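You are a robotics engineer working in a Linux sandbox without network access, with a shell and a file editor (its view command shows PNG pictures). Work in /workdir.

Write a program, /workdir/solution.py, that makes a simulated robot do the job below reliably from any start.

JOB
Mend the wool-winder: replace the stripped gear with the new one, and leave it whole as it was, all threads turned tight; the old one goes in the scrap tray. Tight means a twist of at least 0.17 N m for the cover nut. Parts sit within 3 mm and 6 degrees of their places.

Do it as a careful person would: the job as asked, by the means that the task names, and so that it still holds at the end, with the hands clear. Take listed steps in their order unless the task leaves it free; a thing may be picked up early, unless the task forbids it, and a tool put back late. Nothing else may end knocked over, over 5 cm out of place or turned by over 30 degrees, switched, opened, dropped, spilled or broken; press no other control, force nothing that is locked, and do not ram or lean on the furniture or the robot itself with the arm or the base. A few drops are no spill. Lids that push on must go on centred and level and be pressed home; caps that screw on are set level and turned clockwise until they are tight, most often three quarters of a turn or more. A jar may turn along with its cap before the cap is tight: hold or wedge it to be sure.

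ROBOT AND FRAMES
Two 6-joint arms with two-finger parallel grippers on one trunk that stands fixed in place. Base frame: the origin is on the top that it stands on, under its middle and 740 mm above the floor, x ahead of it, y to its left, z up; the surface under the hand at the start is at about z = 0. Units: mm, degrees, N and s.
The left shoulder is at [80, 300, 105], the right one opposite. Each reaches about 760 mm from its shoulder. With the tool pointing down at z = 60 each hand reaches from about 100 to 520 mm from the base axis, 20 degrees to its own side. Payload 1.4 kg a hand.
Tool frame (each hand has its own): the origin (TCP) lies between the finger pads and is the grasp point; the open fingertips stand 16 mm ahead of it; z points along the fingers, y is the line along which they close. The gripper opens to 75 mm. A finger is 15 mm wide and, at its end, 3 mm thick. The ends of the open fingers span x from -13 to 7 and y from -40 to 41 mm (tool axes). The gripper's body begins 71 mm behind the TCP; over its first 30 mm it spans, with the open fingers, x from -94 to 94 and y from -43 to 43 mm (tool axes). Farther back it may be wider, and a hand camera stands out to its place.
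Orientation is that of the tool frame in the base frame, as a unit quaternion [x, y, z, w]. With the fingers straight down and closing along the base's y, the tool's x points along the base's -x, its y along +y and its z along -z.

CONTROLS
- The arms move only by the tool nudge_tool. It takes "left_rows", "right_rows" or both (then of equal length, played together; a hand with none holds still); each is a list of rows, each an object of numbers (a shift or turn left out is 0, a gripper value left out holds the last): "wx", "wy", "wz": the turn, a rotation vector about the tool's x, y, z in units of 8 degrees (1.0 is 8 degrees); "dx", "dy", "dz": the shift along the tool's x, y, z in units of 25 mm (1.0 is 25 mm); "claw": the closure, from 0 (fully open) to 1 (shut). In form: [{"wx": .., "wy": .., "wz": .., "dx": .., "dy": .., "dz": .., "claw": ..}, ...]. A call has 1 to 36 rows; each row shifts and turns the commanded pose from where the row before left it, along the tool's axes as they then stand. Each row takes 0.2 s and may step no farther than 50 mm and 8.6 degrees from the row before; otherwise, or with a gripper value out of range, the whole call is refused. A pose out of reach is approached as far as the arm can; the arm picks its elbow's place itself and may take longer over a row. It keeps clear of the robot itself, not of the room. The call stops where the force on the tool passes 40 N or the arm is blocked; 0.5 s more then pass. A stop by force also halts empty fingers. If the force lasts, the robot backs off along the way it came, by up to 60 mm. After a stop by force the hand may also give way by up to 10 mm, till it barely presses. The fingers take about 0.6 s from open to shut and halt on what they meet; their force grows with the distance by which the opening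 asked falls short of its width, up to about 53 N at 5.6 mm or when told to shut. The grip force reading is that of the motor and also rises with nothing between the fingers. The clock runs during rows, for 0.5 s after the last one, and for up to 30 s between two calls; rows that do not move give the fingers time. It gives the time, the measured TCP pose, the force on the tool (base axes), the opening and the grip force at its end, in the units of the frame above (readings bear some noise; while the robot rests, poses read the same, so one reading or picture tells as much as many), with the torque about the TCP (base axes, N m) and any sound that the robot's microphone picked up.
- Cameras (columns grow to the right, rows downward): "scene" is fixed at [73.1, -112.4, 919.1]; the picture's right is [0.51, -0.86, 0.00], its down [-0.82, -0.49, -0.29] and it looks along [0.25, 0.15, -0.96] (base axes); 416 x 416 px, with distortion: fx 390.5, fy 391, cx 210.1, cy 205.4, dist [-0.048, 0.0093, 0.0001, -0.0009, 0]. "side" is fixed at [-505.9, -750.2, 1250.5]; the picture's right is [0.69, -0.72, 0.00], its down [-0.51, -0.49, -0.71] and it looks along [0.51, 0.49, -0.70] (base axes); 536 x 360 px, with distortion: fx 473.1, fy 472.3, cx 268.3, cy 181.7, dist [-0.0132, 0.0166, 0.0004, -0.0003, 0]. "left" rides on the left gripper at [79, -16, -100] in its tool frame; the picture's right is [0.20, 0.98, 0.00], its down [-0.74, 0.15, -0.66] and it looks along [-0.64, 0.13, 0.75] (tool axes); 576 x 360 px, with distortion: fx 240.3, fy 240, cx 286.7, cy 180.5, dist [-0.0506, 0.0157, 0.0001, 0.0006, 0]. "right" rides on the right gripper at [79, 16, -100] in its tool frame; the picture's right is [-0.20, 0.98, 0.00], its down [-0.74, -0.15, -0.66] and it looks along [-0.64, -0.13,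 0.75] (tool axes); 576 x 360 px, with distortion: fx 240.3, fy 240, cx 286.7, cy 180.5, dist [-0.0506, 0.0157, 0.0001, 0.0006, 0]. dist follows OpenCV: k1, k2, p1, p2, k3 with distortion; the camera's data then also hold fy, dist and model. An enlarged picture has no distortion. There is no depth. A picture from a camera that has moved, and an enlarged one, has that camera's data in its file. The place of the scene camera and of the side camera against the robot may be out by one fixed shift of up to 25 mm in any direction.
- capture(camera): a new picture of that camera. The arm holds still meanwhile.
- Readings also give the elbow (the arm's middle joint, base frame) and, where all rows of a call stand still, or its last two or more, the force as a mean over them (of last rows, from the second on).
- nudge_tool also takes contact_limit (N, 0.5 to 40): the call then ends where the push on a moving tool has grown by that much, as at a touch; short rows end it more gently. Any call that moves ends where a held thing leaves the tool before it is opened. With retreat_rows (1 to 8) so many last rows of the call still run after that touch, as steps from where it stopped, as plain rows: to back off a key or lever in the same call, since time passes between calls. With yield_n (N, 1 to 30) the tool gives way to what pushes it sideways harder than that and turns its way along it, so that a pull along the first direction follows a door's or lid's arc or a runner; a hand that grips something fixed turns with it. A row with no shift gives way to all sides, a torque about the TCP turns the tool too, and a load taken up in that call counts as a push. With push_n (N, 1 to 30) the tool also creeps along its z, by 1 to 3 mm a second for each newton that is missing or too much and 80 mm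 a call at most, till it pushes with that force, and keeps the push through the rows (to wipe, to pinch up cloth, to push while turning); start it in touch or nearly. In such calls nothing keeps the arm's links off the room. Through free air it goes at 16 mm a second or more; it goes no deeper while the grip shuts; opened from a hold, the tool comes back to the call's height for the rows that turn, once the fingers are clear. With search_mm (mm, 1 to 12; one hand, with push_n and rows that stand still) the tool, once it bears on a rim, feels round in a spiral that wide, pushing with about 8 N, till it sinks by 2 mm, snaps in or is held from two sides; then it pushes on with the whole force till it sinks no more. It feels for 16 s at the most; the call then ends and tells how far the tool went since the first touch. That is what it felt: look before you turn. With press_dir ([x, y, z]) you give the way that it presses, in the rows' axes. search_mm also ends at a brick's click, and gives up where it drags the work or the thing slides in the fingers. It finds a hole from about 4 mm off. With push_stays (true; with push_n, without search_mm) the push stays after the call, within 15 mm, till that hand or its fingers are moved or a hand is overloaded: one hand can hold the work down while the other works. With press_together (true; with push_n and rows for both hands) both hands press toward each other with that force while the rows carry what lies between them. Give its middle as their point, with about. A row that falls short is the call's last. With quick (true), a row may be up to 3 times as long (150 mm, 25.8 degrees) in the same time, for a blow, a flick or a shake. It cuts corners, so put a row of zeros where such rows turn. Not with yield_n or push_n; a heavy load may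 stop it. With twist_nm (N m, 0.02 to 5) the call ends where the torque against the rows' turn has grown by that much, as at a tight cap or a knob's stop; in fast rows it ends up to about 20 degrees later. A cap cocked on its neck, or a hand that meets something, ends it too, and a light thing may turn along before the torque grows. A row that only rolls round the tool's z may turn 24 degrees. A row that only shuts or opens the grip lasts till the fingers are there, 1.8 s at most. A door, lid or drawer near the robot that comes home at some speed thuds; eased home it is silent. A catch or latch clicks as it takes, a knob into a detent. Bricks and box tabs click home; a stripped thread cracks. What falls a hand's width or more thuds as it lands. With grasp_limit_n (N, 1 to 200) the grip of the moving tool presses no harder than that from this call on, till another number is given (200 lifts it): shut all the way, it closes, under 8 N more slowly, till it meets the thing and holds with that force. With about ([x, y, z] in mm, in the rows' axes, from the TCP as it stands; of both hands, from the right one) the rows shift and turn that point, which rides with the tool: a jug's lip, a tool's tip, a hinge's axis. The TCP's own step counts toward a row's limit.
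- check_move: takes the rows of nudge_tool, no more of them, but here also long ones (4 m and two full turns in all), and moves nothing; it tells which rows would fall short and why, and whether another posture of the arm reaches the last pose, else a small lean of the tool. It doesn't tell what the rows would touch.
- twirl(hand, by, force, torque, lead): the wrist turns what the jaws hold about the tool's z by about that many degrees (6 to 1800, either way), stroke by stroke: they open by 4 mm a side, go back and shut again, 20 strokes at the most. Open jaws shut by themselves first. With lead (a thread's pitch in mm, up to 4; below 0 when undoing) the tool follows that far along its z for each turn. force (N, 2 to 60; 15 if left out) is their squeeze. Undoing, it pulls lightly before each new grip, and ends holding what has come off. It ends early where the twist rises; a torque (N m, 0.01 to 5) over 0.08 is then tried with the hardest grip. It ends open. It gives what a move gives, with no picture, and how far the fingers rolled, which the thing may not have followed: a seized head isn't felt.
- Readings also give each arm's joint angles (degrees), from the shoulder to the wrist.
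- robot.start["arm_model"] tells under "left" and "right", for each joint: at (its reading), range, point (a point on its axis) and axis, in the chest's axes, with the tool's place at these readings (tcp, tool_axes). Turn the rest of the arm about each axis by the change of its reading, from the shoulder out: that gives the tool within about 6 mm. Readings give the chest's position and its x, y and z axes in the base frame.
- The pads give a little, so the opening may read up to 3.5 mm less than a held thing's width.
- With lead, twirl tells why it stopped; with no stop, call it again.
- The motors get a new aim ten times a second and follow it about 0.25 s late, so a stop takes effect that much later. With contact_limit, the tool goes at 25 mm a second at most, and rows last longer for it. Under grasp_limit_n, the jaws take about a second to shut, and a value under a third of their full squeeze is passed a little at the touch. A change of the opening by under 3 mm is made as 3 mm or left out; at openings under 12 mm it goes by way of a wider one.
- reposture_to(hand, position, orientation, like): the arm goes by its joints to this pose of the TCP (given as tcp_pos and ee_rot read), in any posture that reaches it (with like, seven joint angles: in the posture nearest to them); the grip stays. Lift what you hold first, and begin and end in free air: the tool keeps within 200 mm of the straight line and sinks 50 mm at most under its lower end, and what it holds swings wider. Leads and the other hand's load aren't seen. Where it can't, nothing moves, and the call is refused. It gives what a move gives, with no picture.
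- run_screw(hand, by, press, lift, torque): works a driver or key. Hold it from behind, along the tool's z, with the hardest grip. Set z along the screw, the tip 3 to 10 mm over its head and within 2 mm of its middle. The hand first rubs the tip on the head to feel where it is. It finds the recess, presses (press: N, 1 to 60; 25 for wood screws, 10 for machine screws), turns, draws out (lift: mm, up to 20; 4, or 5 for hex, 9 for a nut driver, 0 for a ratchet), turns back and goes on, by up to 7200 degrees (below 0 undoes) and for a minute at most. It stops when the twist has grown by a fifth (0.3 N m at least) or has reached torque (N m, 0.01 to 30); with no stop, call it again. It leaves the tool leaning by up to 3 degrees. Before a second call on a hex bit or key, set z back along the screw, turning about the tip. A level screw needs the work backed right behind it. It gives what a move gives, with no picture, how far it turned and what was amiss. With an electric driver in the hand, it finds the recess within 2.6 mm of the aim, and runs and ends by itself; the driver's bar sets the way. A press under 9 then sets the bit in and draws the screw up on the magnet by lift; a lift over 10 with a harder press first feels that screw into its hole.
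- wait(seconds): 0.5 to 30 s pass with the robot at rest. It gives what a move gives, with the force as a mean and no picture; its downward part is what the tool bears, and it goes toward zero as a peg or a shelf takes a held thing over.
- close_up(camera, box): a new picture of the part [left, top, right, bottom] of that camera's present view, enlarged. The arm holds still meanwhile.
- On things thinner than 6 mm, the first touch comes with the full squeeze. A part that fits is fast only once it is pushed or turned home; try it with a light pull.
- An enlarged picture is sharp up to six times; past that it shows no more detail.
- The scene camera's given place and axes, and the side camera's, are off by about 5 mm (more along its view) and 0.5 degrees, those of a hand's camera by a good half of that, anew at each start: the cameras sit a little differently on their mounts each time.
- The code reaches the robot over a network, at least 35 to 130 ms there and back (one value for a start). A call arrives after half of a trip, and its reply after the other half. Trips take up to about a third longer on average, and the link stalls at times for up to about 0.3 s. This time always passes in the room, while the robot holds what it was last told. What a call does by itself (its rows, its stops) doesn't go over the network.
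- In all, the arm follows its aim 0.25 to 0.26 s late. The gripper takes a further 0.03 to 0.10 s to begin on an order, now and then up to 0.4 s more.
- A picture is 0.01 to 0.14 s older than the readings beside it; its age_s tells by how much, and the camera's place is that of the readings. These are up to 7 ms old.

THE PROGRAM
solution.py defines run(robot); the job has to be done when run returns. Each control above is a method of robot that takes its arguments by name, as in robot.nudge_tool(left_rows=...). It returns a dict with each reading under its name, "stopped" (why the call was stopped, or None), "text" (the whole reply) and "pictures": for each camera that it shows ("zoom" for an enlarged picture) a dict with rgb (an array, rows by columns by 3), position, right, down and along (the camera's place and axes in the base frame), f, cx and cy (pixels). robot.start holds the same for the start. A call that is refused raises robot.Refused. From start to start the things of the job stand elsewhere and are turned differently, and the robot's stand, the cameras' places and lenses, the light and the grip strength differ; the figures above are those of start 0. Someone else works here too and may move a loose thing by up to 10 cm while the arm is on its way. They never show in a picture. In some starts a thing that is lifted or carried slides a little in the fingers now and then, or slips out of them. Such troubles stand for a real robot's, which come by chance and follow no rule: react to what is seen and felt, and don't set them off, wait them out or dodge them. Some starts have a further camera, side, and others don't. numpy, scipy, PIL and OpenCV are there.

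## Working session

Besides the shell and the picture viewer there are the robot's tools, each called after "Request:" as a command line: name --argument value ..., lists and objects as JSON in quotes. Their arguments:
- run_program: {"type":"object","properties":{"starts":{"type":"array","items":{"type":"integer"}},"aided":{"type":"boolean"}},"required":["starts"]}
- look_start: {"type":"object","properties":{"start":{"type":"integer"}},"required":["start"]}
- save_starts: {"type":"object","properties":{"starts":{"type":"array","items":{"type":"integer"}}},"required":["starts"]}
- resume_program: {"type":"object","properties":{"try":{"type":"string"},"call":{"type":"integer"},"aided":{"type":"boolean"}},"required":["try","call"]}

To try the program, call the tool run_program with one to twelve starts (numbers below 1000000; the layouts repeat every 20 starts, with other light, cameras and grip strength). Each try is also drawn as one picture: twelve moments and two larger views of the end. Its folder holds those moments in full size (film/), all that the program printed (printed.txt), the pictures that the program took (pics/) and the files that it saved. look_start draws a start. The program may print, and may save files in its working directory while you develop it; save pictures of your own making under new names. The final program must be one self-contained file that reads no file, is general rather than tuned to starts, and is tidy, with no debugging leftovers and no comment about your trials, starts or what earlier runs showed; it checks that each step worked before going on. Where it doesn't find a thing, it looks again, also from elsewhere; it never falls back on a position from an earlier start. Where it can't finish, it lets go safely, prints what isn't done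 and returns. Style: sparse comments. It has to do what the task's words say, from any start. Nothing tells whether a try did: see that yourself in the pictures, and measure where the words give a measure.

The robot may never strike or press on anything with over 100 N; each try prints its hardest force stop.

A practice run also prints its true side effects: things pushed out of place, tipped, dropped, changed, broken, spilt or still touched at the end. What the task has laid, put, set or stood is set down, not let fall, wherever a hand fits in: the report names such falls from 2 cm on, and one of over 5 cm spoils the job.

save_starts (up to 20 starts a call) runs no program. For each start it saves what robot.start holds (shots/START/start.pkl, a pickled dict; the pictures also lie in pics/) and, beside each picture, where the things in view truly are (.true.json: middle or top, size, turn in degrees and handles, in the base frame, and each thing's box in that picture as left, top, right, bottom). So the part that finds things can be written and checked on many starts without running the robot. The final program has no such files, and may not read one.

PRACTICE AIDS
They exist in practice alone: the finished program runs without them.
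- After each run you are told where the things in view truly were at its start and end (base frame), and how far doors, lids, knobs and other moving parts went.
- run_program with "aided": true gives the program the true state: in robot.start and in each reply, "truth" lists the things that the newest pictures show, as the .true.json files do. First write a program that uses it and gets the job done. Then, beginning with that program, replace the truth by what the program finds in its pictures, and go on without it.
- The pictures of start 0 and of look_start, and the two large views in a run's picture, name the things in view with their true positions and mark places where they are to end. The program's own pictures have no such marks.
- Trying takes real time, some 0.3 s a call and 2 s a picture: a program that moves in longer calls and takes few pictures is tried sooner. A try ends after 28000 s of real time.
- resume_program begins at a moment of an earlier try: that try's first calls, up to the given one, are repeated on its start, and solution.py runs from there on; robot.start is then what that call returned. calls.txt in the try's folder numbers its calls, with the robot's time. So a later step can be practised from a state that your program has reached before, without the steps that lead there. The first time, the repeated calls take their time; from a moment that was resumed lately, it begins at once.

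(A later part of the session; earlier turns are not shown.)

View /workdir/pics/m.png

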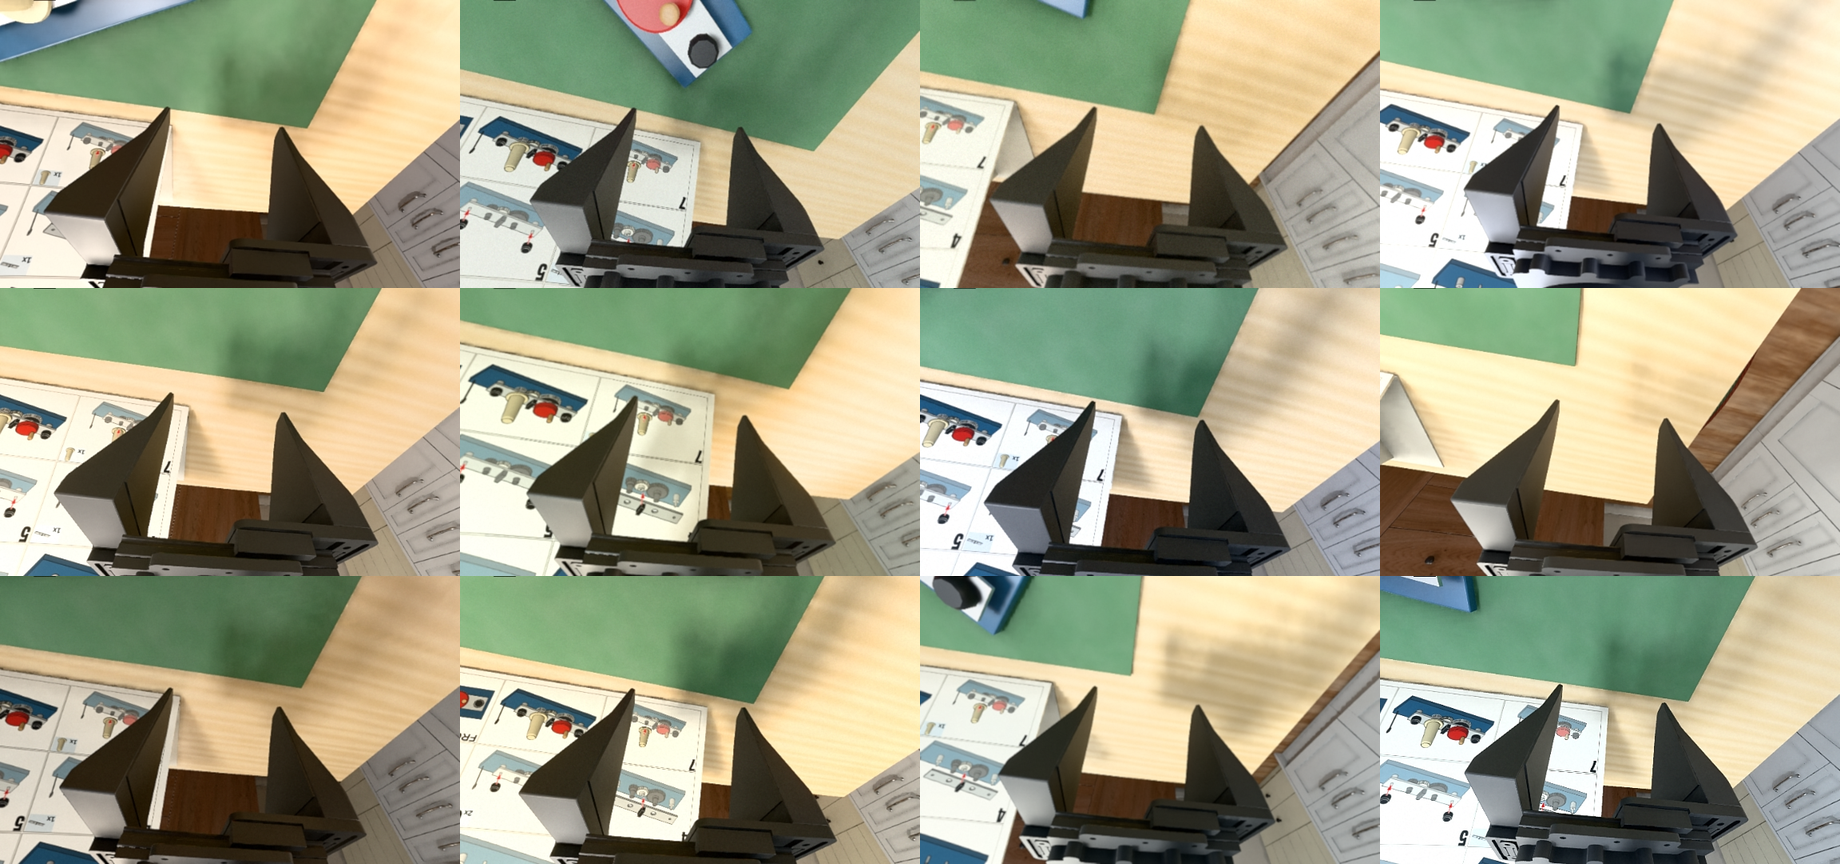

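```bash
cd /workdir && cat build.sh && wc -l src/* && cat src/a_head* src/b_shapes* src/c_model*
```

```text
#!/bin/bash
# build.sh            -> final solution.py ;  build.sh exp/x.py -> dev build
cd /workdir
if [ -z "$1" ]; then cat src/[a-z]_*.py | grep -Ev '^\s*(say|record|checkpoint|tell|keep_fit)\(' | python3 -c "import sys; print(sys.stdin.read().rstrip())" > solution.py
else cat src/[a-z]_*.py exp/harness.py "$@" > solution.py; fi
python3 -m py_compile solution.py && rm -rf __pycache__
   70 src/a_head.py
  162 src/b_shapes.py
   63 src/c_model.py
  212 src/d_fit.py
   12 src/d_marks.py
  124 src/e_arm.py
  167 src/f_hand.py
  140 src/g_bench.py
  254 src/h_handling.py
  358 src/i_job.py
 1562 total
from functools import lru_cache
from itertools import product

import cv2
import numpy as np
from scipy.spatial import ConvexHull
from scipy.spatial.transform import Rotation

inv = np.linalg.inv
norm = np.linalg.norm


# ---------------------------------------------------------------- frames

def frame(p=(0, 0, 0), R=None):
    T = np.eye(4)
    T[:3, 3] = p
    if R is not None:
        T[:3, :3] = R
    return T


def turn(degrees):
    return Rotation.from_rotvec(np.array(degrees, float), degrees=True).as_matrix()


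def turn_of(R):
    return Rotation.from_matrix(R[:3, :3]).as_rotvec(degrees=True)


def flat(x, y, z=0.0, yaw=0.0):
    return frame((x, y, z), turn((0, 0, yaw)))


def raised(T, dz):
    return frame((0, 0, dz)) @ T


def yaw_of(T):
    return float(np.degrees(np.arctan2(T[1, 0] - T[0, 1], T[0, 0] + T[1, 1])))


def tilt_of(T):
    return float(np.degrees(np.arccos(np.clip(T[2, 2], -1, 1))))


def twist(v):
    return frame(v[:3], turn(v[3:]))


def untwist(T):
    return np.r_[T[:3, 3], turn_of(T)]


def put(T, points):
    return np.asarray(points, float) @ T[:3, :3].T + T[:3, 3]


def wrap(angle, period=360.0):
    return (angle + period / 2) % period - period / 2


def unit(v):
    return v / np.maximum(norm(v, axis=-1, keepdims=True), 1e-9)


def ramp(value, low, high):
    return np.clip((value - low) / (high - low), 0, 1)


# ---------------------------------------------------------------- solids
# edges() gives rows of: point, tangent, outward normal, 1 on the outline (0.5 if vague), edge number.

def planes_of(points):
    return np.unique(np.round(ConvexHull(points).equations, 4), axis=0)


def skin_of(solids, spacing=5.0):
    """Points spread over the hulls of the solids."""
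    found = []
    for solid in solids:
        for a, b, c in solid.points[ConvexHull(solid.points).simplices]:
            n = int(max(norm(b - a), norm(c - a), norm(c - b)) / spacing) + 1
            u, v = np.nonzero(np.add.outer(range(n + 1), range(n + 1)) <= n)
            found.append(a + np.outer(u / n, b - a) + np.outer(v / n, c - a))
    points = np.vstack(found)
    points = points[np.argsort(-points[:, 2], kind='stable')]
    return points[np.unique(np.round(points / spacing * 1.3), axis=0, return_index=True)[1]]


def gap_to(hulls, points):
    """The least distance of the points from convex solids, each given by its planes."""
    return min((points @ planes[:, :3].T + planes[:, 3]).max(1).min(initial=99.0) for planes in hulls)


def edge_rows(P, tangent, out, outline, number):
    n = len(P)
    return np.c_[P, np.broadcast_to(tangent, (n, 3)), np.broadcast_to(out, (n, 3)),
                 np.broadcast_to(outline, n), np.full(n, number)]


class Hull:
    """A convex solid. Its outline counts, save along its lowest face, where it is cut from a larger one."""

    def __init__(self, points, look=None):
        self.points, self.look = np.array(points, float), look
        self.pieces = [planes_of(self.points)]

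    def edges(self, eye, step):
        hull, rows = ConvexHull(self.points), [np.zeros((0, 11))]
        facing = hull.equations[:, :3] @ eye + hull.equations[:, 3] > 0
        for face in np.flatnonzero(facing):
            for k, other in enumerate(hull.neighbors[face]):
                i, j = np.sort(np.delete(hull.simplices[face], k))
                a, b = self.points[i], self.points[j]
                cut = max(a[2], b[2]) == self.points[:, 2].min()
                count = 0 if facing[other] or cut else int(np.ceil(norm(b - a) / step))
                share = (np.arange(count)[:, None] + 0.5) / max(count, 1)
                rows.append(edge_rows(a + share * (b - a), unit(b - a),
                                      unit(hull.equations[face, :3] + hull.equations[other, :3]), 1, 50 * i + j))
        return np.vstack(rows)


class Block(Hull):
    """A box. The sides of a shiny one mirror what is near, so only the edges of its top count."""

    def __init__(self, low, high, look, rounding=0.0, shiny=False):
        self.low, self.high = np.array(low, float), np.array(high, float)
        self.rounding, self.shiny = rounding, shiny
        super().__init__([(x, y, z) for x in (low[0], high[0]) for y in (low[1], high[1])
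                          for z in (low[2], high[2])], look)

    def edges(self, eye, step):
        middle, half = (self.low + self.high) / 2, (self.high - self.low) / 2 - self.rounding
        axes, rows = np.eye(3), [np.zeros((0, 11))]
        for number, (a, i, j) in enumerate((a, i, j) for a in range(3) for i in (-1, 1) for j in (-1, 1)):
            n1, n2 = i * axes[(a + 1) % 3], j * axes[(a + 2) % 3]
            start = middle + (n1 + n2) * half
            facing = int(n1 @ (eye - start) > self.rounding) + int(n2 @ (eye - start) > self.rounding)
            count = int(2 * (half[a] - 0.5) / step)
            if facing and count and (not self.shiny or (n1 + n2)[2] > 0):
                out = unit(n1 + n2)
                if facing == 1:
                    across = unit(np.cross(axes[a], eye - start))
                    out = across * np.sign(across @ out)
                along = ((np.arange(count) + 0.5) * 2 / count - 1) * (half[a] - 0.5)
                P = start + self.rounding * out + along[:, None] * axes[a]
                rows.append(edge_rows(P, axes[a], (n1 + n2) * (1, 1, 0) if self.shiny and facing == 2 else out,
                                      1 if facing == 1 else 0.5 * self.shiny, number))
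        return np.vstack(rows)


class Lathe:
    """A turned solid; its profile of (radius, height) runs from the foot up."""

    def __init__(self, profile, look, at=(0, 0), creases=True):
        self.look, self.at, self.creases = look, np.array([at[0], at[1], 0.0]), creases
        self.profile = np.array([(0, profile[0][1])] + list(profile) + [(0, profile[-1][1])], float)
        a = np.arange(20) * np.pi / 10
        rings = [np.c_[r * np.cos(a), r * np.sin(a), np.full(20, z)] + self.at for r, z in profile]
        self.points = np.vstack(rings)
        self.pieces = [planes_of(np.vstack(pair)) for pair in zip(rings, rings[1:])
                       if pair[1][0, 2] > pair[0][0, 2]]

    def edges(self, eye, step):
        eye = eye - self.at
        run = unit(np.diff(self.profile, axis=0))
        normals = np.c_[run[:, 1], -run[:, 0]]
        rows, up = [np.zeros((0, 11))], np.array([0, 0, 1.0])
        for i in range(1, len(self.profile) - 1):
            r, z = self.profile[i]
            a = np.linspace(0, 2 * np.pi, max(12, int(2 * np.pi * r / step)), endpoint=False)
            radial = np.c_[np.cos(a), np.sin(a), 0 * a]
            P = r * radial + z * up
            n1, n2 = (n[0] * radial + n[1] * up for n in normals[i - 1:i + 1])
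            sight = unit(eye - P)
            f1, f2 = (n1 * sight).sum(1), (n2 * sight).sum(1)
            convex = run[i - 1, 0] * run[i, 1] - run[i - 1, 1] * run[i, 0] > 0
            outline = ((f1 > 0) != (f2 > 0)) & convex
            keep = outline | ((np.minimum(f1, f2) > 0.15) & (run[i - 1] @ run[i] < 0.85) & self.creases)
            rows.append(edge_rows(P[keep] + self.at, np.cross(up, radial[keep]), unit(n1 + n2)[keep],
                                  outline[keep], i))
            (r2, z2), (nr, nz) = self.profile[i + 1], normals[i]
            count = int((z2 - z) / step)
            cosine = (r - nz * (eye[2] - z) / nr) / max(norm(eye[:2]), 1e-6) if count > 0 else 2
            if abs(cosine) < 1:
                share = (np.arange(count)[:, None] + 0.5) / count
                for side in (-1, 1):
                    a = np.arctan2(eye[1], eye[0]) + side * np.arccos(cosine)
                    radial = np.array([np.cos(a), np.sin(a), 0])
                    low, high = r * radial + z * up, r2 * radial + z2 * up
                    rows.append(edge_rows(low + share * (high - low) + self.at, unit(high - low),
                                          nr * radial + nz * up, 1, 100 + i))
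        return np.vstack(rows)


class Teeth(Lathe):
    """A toothed disc with one tooth toward +x."""

    def __init__(self, count, root, tip, height, look):
        super().__init__([(tip, 0), (tip, height)], look)
        a = (np.arange(count)[:, None] + (-0.3, -0.12, 0.12, 0.3)).ravel() * 2 * np.pi / count
        self.corners = np.c_[np.cos(a), np.sin(a), 0 * a] * np.tile((root, tip, tip, root), count)[:, None]

    def edges(self, eye, step):
        following, up = np.roll(self.corners, -1, 0), np.array([0, 0, 1.0])
        P, along = (self.corners + following) / 2, unit(following - self.corners)
        out = np.cross(along, up)
        facing, near = (out * (eye - P)).sum(1) > 0, unit(P) @ unit(eye * (1, 1, 0))
        foot = facing & (near > 0.7)
        return np.vstack([edge_rows(P + self.profile[-1, 1] * up, along, out, ~facing & (near < 0), 0),
                          edge_rows(P[foot], along[foot], out[foot], 1, 1)])


def prism(sides, profile, look):
    a = np.arange(sides) * 2 * np.pi / sides
    return Hull(np.vstack([np.c_[r * np.cos(a), r * np.sin(a), np.full(sides, z)] for r, z in profile]), look)


def hidden(solid, eye, points, margin):
    """Which points lie behind the solid, grown by the margin, as seen from the eye."""
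    result = np.zeros(len(points), bool)
    for planes in solid.pieces:
        at_eye = planes[:, :3] @ eye + planes[:, 3] - margin
        slope = (points - eye) @ planes[:, :3].T
        t = -at_eye / np.where(np.abs(slope) < 1e-9, 1e-9, slope)
        enter = np.where(slope < -1e-9, t, 0).max(1)
        leave = np.where(slope >= -1e-9, t, 1).min(1)
        result |= np.maximum(enter, 0) < np.minimum(leave, 1)
    return result


# ---------------------------------------------------------------- the things
# The winder's frame has x along the base toward the yarn guide and z up from the table.
# A part's own frame has its origin under its axis, at its foot.

BOARD_TOP, COVER_FOOT, NUT_FOOT, HUB_TOP, STUD_TOP, PIN_TOP = 6.0, 39.4, 44.4, 56.4, 54.5, 37.5
STUD_X, DRIVE_X, IDLER_X, SPINDLE_X, HANDLE_X = (-106.1, 76.0), -52.1, -7.15, 22.85, 1.0
PITCH, THREAD, TIGHT = 1.0, 6.7, 0.17

BASE = [Block((-129.8, -42.4, 6), (129.8, 42.4, 19.65), 'blue', shiny=True),
        Lathe([(1.8, 20), (1.8, 82)], None, (122, 30.5)),
        Hull([(x, 30 + 8.2 * np.cos(a), 89 + 8.2 * np.sin(a)) for x in (120, 124) for a in np.arange(12) * np.pi / 6]),
        Lathe([(28.3, 20), (28.3, 30)], None, (DRIVE_X, 0)), Lathe([(13.2, 20), (13.2, 30)], None, (SPINDLE_X, 0)),
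        Lathe([(3, 20), (3, PIN_TOP - 1), (2, PIN_TOP)], 'metal', (IDLER_X, 0), False)]
BASE += [Lathe(profile, look, (x, 0), False) for x in (DRIVE_X, SPINDLE_X) for profile, look in (
    ([(9, 30), (9, 37.5)], None), ([(6.95, 38), (6.95, HUB_TOP - 1), (6, HUB_TOP)], 'black'))]
BASE += [Lathe(profile, look, (x, 0), False) for x in STUD_X for profile, look in (
    ([(8, 20), (8, 38)], None), ([(8, 39.5), (8, 39.6)], 'metal'),
    ([(2.85, 39.6), (2.85, STUD_TOP - 1), (2, STUD_TOP)], 'metal'))]
COVER = [Block((-106.95, -19.9, 0), (106.95, 19.9, 5), 'metal', shiny=True),
         Block((-3.7, -15.8, 5), (5.7, 15.8, 19), 'black', 1.0)]
NUT = [prism(10, [(10.3, 0), (12.5, 2.6), (12.5, 15), (10.4, 18)], 'black')]
WHEEL = [Lathe([(26, 0), (27, 1), (27, 12), (25, 14)], 'red'),
         Lathe([(5.2, 14), (5.2, 36), (4, 37.6)], 'wood', (-18, 0), False)]
CONE = [Lathe([(25, 0), (25, 4.2), (17.1, 4.2), (13.75, 71.5), (11, 76)], 'cream')]
OLD_GEAR, NEW_GEAR = ([Teeth(24, 16.1, 19.2, 10, look), Lathe([(8, 10), (8, 17.2), (7.2, 18), (3.3, 18), (3.3, 17)], look)]
                      for look in ('yellow', 'white'))
TRAY = [Block((-50, -42.5, 0), (50, 42.5, 4), None)]
TRAY += [Block((x, -42.5, 4), (x + 3, 42.5, 22), None) for x in (-50, 47)]
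TRAY += [Block((-50, y, 4), (50, y + 3, 22), None) for y in (-42.5, 39.5)]
LEAFLET = np.array([(x, 155 + 0.33 * z, z) for x in range(-420, 421, 20) for z in range(0, 270, 15)], float)


def finger_slices(width, cuts):
    """cuts: along the tool's z, the span in x and the thickness."""
    return [Hull([(x, side * (width / 2 + y), z) for z, x0, x1, thick in pair for x in (x0, x1) for y in (0, thick)])
            for side in (-1, 1) for pair in zip(cuts, cuts[1:])]


@lru_cache(None)
def finger_solids(width):
    return finger_slices(width, [(16, -9, 6, 3), (-25, -32, 9, 12), (-55, -60, 11, 28), (-75, -90, 12, 28)]) + [
        Block((-90, -70, -80), (14, 70, -70), None)]


@lru_cache(None)
def hand_solids(width):
    cuts = [(16, -6, 7, 3), (-20, -31, 9, 11), (-40, -51, 10, 20), (-53, -92, 11, 28), (-72, -92, 12, 28)]
    return finger_slices(width, cuts) + [Block((-95, -48, -95), (12, 48, -71), None),
                                         Block((-100, -38, -215), (-8, 38, -95), None),
                                         Block((-8, -34, -135), (100, 34, -82), None)]


@lru_cache(None)
def hand_skin(width):
    return skin_of(hand_solids(width), 12)


def fingertips(width):
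    cuts = [(16, -3.9, 5.9, 0.2, 2.25), (14.5, -4.5, 6.5, -0.3, 2.75), (0, -18.7, 6.5, 0, 5.3)]
    return [(Hull([(x, side * (width / 2 + y), z) for z, x0, x1, y0, y1 in cuts for x in (x0, x1) for y in (y0, y1)],
                  'dark'), np.eye(4)) for side in (-1, 1)]
```

```bash
cd /workdir && cat src/d_fit* src/d_marks*
```

```text
# ---------------------------------------------------------------- pictures

class View:
    def __init__(self, picture):
        self.rgb = np.asarray(picture['rgb'])
        self.f, self.cx, self.cy = picture['f'], picture['cx'], picture['cy']
        self.fy = picture.get('fy', self.f)
        self.dist = np.array(picture.get('dist', np.zeros(5)), float)
        axes = np.c_[picture['right'], picture['down'], picture['along']]
        self.T = frame(picture['position'], Rotation.from_matrix(axes).as_matrix())
        self.size = np.array(self.rgb.shape[1::-1])
        self.smooth = cv2.GaussianBlur(self.rgb.astype(np.float32), (0, 0), 0.7)

    def project(self, P):
        z = np.maximum(P[..., 2], 1.0)
        x, y = P[..., 0] / z, P[..., 1] / z
        k1, k2, p1, p2, k3 = self.dist
        r = np.minimum(x * x + y * y, 4.0)
        g = 1 + r * (k1 + r * (k2 + r * k3))
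        return np.stack([self.cx + self.f * (x * g + 2 * p1 * x * y + p2 * (r + 2 * x * x)),
                         self.cy + self.fy * (y * g + p1 * (r + 2 * y * y) + 2 * p2 * x * y)], -1)

    def rays(self, uv):
        K = np.array([[self.f, 0, self.cx], [0, self.fy, self.cy], [0, 0, 1]])
        xy = cv2.undistortPoints(np.array(uv, float).reshape(-1, 1, 2), K, self.dist)[:, 0]
        return np.c_[xy, np.ones(len(xy))]

    def inside(self, uv, margin=0):
        return ((uv >= margin) & (uv <= self.size - 1 - margin)).all(-1)

    def sample(self, uv):
        uv = uv.astype(np.float32)
        return cv2.remap(self.smooth, uv[..., 0], uv[..., 1], cv2.INTER_LINEAR, borderMode=cv2.BORDER_REPLICATE)


def likeness(look, rgb):
    """How far a colour is that of a material, from 0 to 1."""
    r, g, b = (rgb[..., i] + 8.0 for i in range(3))
    if look == 'blue':
        return ramp(b / g, 0.9, 1.1) * ramp(b / r, 1.15, 1.45)
    if look == 'green':
        return ramp(g / r, 1.05, 1.2) * ramp(g / b, 1.03, 1.15)
    if look == 'red':
        return ramp(r / g, 1.5, 2.2) * ramp((r + 2 * b) / g, 3.1, 3.6)
    if look == 'orange':
        return ramp(r / g, 1.3, 1.55) * ramp(g / b, 1.15, 1.4) * ramp(r, 80, 120)
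    if look == 'yellow':
        return ramp(g / b, 1.5, 2.0) * ramp(r / g, 1.0, 1.15) * ramp(r / g, 1.9, 1.6)
    if look == 'cream':
        return ramp(r / b, 1.03, 1.15) * ramp(r / g, 0.85, 0.97) * ramp(r / g, 1.4, 1.25) * ramp(g, 50, 90)
    if look == 'wood':
        return ramp(r / b, 1.25, 1.5) * ramp(r / g, 1.05, 1.15) * ramp(r / g, 1.9, 1.6)
    if look == 'white':
        return ramp(r / g, 0.8, 0.93) * ramp(r / b, 1.6, 1.35) * ramp(r / b, 0.75, 0.9) * ramp(g, 70, 120)
    if look == 'dark':
        return ramp(np.maximum(np.maximum(r, g), b), 190, 140) * (1 - likeness('green', rgb) * ramp(g, 40, 70))
    if look == 'black':
        return ramp(np.maximum(np.maximum(r, g), b), 120, 60)
    return ramp(np.maximum(np.maximum(r, g), b) / np.minimum(np.minimum(r, g), b), 1.6, 1.25)


def visible_edges(view, T, solids, screens, spacing=5.0):
    """Edge points that the view shows. solids: (solid, pose in the body); screens: (solid, pose in the camera)."""
    pixel = norm(put(T, np.mean([put(S, s.points).mean(0) for s, S in solids], 0))) / view.f
    everything = [(s, T @ S) for s, S in solids] + list(screens)
    found = [np.zeros((0, 12))]
    for k, (solid, S) in enumerate(solids):
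        if solid.look is None:
            continue
        rows = solid.edges(inv(T @ S)[:3, 3], spacing * pixel)
        P = put(T @ S, rows[:, :3])
        keep = view.inside(view.project(P), 4) & (P[:, 2] > 20)
        rows, P = rows[keep], P[keep]
        for j, (other, O) in enumerate(everything):
            back = inv(O)
            if j == k and len(solid.pieces) == 1:
                continue
            if j < len(solids):
                margin, near = (-0.15, 0.0) if j == k else (0.2 + pixel, 2.0 + 3 * pixel)
            else:
                margin, near = 1.0 + 2 * pixel, 0.0
            keep = ~hidden(other, back[:3, 3], put(back, P - near * unit(P)), margin)
            rows, P = rows[keep], P[keep]
        found.append(np.c_[put(S, rows[:, :3]), rows[:, 3:6] @ S[:3, :3].T, rows[:, 6:9] @ S[:3, :3].T,
                           rows[:, 9:], np.full(len(rows), k)])
    return np.vstack(found)


class Probe:
    """The edges that a picture shows near those of a model: up to three candidates for each model point."""

    def __init__(self, view, T, rows, looks, reach):
        self.view, self.rows = view, rows
        P = put(T, rows[:, :3])
        self.uv = view.project(P)
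        along = unit(view.project(P + 0.1 * rows[:, 3:6] @ T[:3, :3].T) - self.uv)
        self.normal = np.c_[along[:, 1], -along[:, 0]]
        outward = view.project(P + 0.1 * rows[:, 6:9] @ T[:3, :3].T) - self.uv
        self.normal *= np.where((self.normal * outward).sum(1) < 0, -1, 1)[:, None]
        self.pixel = P[:, 2] / view.f
        half = int(np.clip(reach / np.median(self.pixel), 3, 60)) + 3
        steps = np.arange(-2 * half, 2 * half + 1) / 2
        line = self.uv[:, None] + steps[:, None] * self.normal[:, None]
        colour = sum(view.sample(line + shift * along[:, None]) for shift in (-1.5, 0, 1.5)) / 3
        slope = norm(colour[:, 2:] - colour[:, :-2], axis=2)[:, 3:-3]
        inner, outer = colour[:, :-8], colour[:, 8:]
        contrast = slope / (0.25 * (inner + outer).mean(2) + 25)
        fitting = np.zeros_like(slope)
        for look in set(looks):
            mine = looks == look
            a, b = likeness(look, inner[mine]), likeness(look, outer[mine])
            fitting[mine] = np.where(rows[mine, 9:10] > 0, a * (1 - 0.8 * b), 0.3 * a * b)
        score = ramp(contrast, 0.03, 0.2) * (0.05 + fitting) * view.inside(line[:, 4:-4], 2)
        before, here, after = slope[:, :-2], slope[:, 1:-1], slope[:, 2:]
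        score = np.where((here > before) & (here >= after), score[:, 1:-1], 0)
        offset = steps[5:-5] + 0.25 * np.clip((before - after) / np.minimum(before - 2 * here + after, -1e-6), -1, 1)
        best = np.argsort(-score, axis=1)[:, :3]
        self.score, self.offset = np.take_along_axis(score, best, 1), np.take_along_axis(offset, best, 1)

    def shift(self, T):
        return ((self.view.project(put(T, self.rows[:, :3])) - self.uv) * self.normal).sum(1)

    def weigh(self, T, spread):
        """Each point's distance from its likeliest edges, the trust in them and its spread, all in pixels."""
        sigma = np.maximum(np.hypot(spread, 0.5 * (self.rows[:, 9] == 0.5)) / self.pixel, 0.6)
        gaps = self.offset - self.shift(T)[:, None]
        weights = self.score * np.exp(-0.5 * (gaps / sigma[:, None]) ** 2)
        total = weights.sum(1)
        return (weights * gaps).sum(1) / (total + 1e-9), total / (total + 0.1), sigma


class Fit:
    """The pose, in the camera's frame, at which a body's edges meet those in the views.

    The guess is trusted by sigma (mm, degrees), in the body's axes and about the given centre.
    """

    def __init__(self, views, solids, guess, sigma, screens=(), centre=(0, 0, 0), reaches=(8, 3, 1.2)):
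        looks = np.array([str(s.look) for s, _ in solids])
        pivot, prior = frame(centre), np.diag(1 / np.array(sigma, float) ** 2)
        self.x, self.T, self.info, self.probes = np.zeros(6), guess, prior, []

        def pose(x):
            return guess @ pivot @ twist(x) @ inv(pivot)

        for reach in reaches:
            self.probes = []
            for view in views:
                rows = visible_edges(view, self.T, solids, screens)
                if len(rows) > 3:
                    self.probes.append(Probe(view, self.T, rows, looks[rows[:, 11].astype(int)], reach))
            for spread in reach * np.geomspace(0.6, 0.17, 7):
                self.info, pull = prior.copy(), -prior @ self.x
                nudged = [pose(self.x + 0.01 * e) for e in np.eye(6)]
                for probe in self.probes:
                    gap, trust, sigma_px = probe.weigh(self.T, spread)
                    J = (np.array([probe.shift(T) for T in nudged]).T - probe.shift(self.T)[:, None]) / 0.01
                    weighted = J.T * (0.3 * trust / sigma_px ** 2)
                    self.info += weighted @ J
                    pull += weighted @ gap
                self.x += np.linalg.solve(self.info, pull)
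                self.T = pose(self.x)
        self.trust = np.concatenate([[]] + [p.weigh(self.T, 0.3)[1] for p in self.probes])
        rows = np.vstack([np.zeros((0, 12))] + [p.rows for p in self.probes])
        self.outline, self.solid = rows[:, 9] > 0, rows[:, 11]
        self.count = int(self.outline.sum())
        self.match = min(self.match_of(self.outline), self.match_of(np.abs(rows[:, 3]) < 0.99))

    def match_of(self, chosen):
        chosen = chosen & self.outline
        return float(self.trust[chosen].sum() / (chosen.sum() + 3))


def outline(half_x, half_y, z, count=40):
    a = np.linspace(0, 2 * np.pi, count, endpoint=False)
    round_ = np.c_[np.cos(a), np.sin(a)]
    return np.c_[round_ / np.abs(round_).max(1)[:, None] * (half_x, half_y), np.full(count, z)]


def ring(radius, z, count=12):
    a = np.linspace(0, 2 * np.pi, count, endpoint=False)
    return np.c_[radius * np.cos(a), radius * np.sin(a), np.full(count, z)]


def search(view, camera, marks, z, middle, span, yaws, step, screens=()):
    """The level pose at which the colours best match the marks, (look, wanted or not, points), and how well."""
    back, maps = inv(camera), {look: likeness(look, view.smooth) for look, _, _ in marks}
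    for (solid, T), look in product(screens, maps):
        P = put(T, solid.points)
        if solid.look in (None, look) and P[:, 2].min() > 5:
            cv2.fillConvexPoly(maps[look], cv2.convexHull(np.int32(np.clip(view.project(P), -9999, 9999))), 0.3)

    def best(middle, span, yaws, step):
        x, y = (np.arange(-(s // step), s // step + 1) * step + m for m, s in zip(middle, span))
        spots = np.c_[np.repeat(x, len(y)), np.tile(y, len(x)), np.full(len(x) * len(y), z)]
        scores = np.ones((len(yaws), len(spots)))
        for score, yaw in zip(scores, yaws):
            for look, wanted, points in marks:
                uv = view.project(put(back, spots)[:, None] + points @ (back[:3, :3] @ turn((0, 0, yaw))).T)
                u, v = np.moveaxis(np.clip(np.round(uv), 0, view.size - 1).astype(int), 2, 0)
                score *= np.where(view.inside(uv), np.abs(maps[look][v, u] - (not wanted)), 0.4).mean(1)
        i, j = np.unravel_index(scores.argmax(), scores.shape)
        near = (scores > 0.97 * scores[i, j]) & (norm(spots - spots[j], axis=1) < 3 * step)
        near &= np.abs(np.array(yaws) - yaws[i])[:, None] < 20
        return spots[np.nonzero(near)[1]].mean(0), np.array(yaws)[np.nonzero(near)[0]].mean(), scores[i, j]

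    spot, yaw, _ = best(middle, span, yaws, step)
    fine = yaw + np.linspace(-1, 1, 9) * (yaws[1] - yaws[0]) if len(yaws) > 1 else yaws
    spot, yaw, score = best(spot[:2], (1.5 * step, 1.5 * step), fine, step / 3)
    return flat(*spot, yaw), float(score)


MARKS = {
    'board': [('green', True, outline(362, 132, 0, 80)), ('green', False, outline(378, 148, 0, 80))],
    'base': [('blue', True, outline(122, 34, 20)), ('green', False, outline(126, 39, 16)),
             ('blue', False, outline(138, 51, 12))],
    'winder': [('red', True, ring(20, 56) + (DRIVE_X, 0, 0))],
    'tray': [('orange', True, np.vstack([outline(45, 37, 18, 24), ring(20, 4)])),
             ('orange', False, outline(58, 50, 18, 24))],
    'new gear': [('white', True, np.vstack([ring(12, 8), ring(8, 8)])), ('white', False, ring(25, 5)),
                 ('green', True, ring(27, 0))],
}
```

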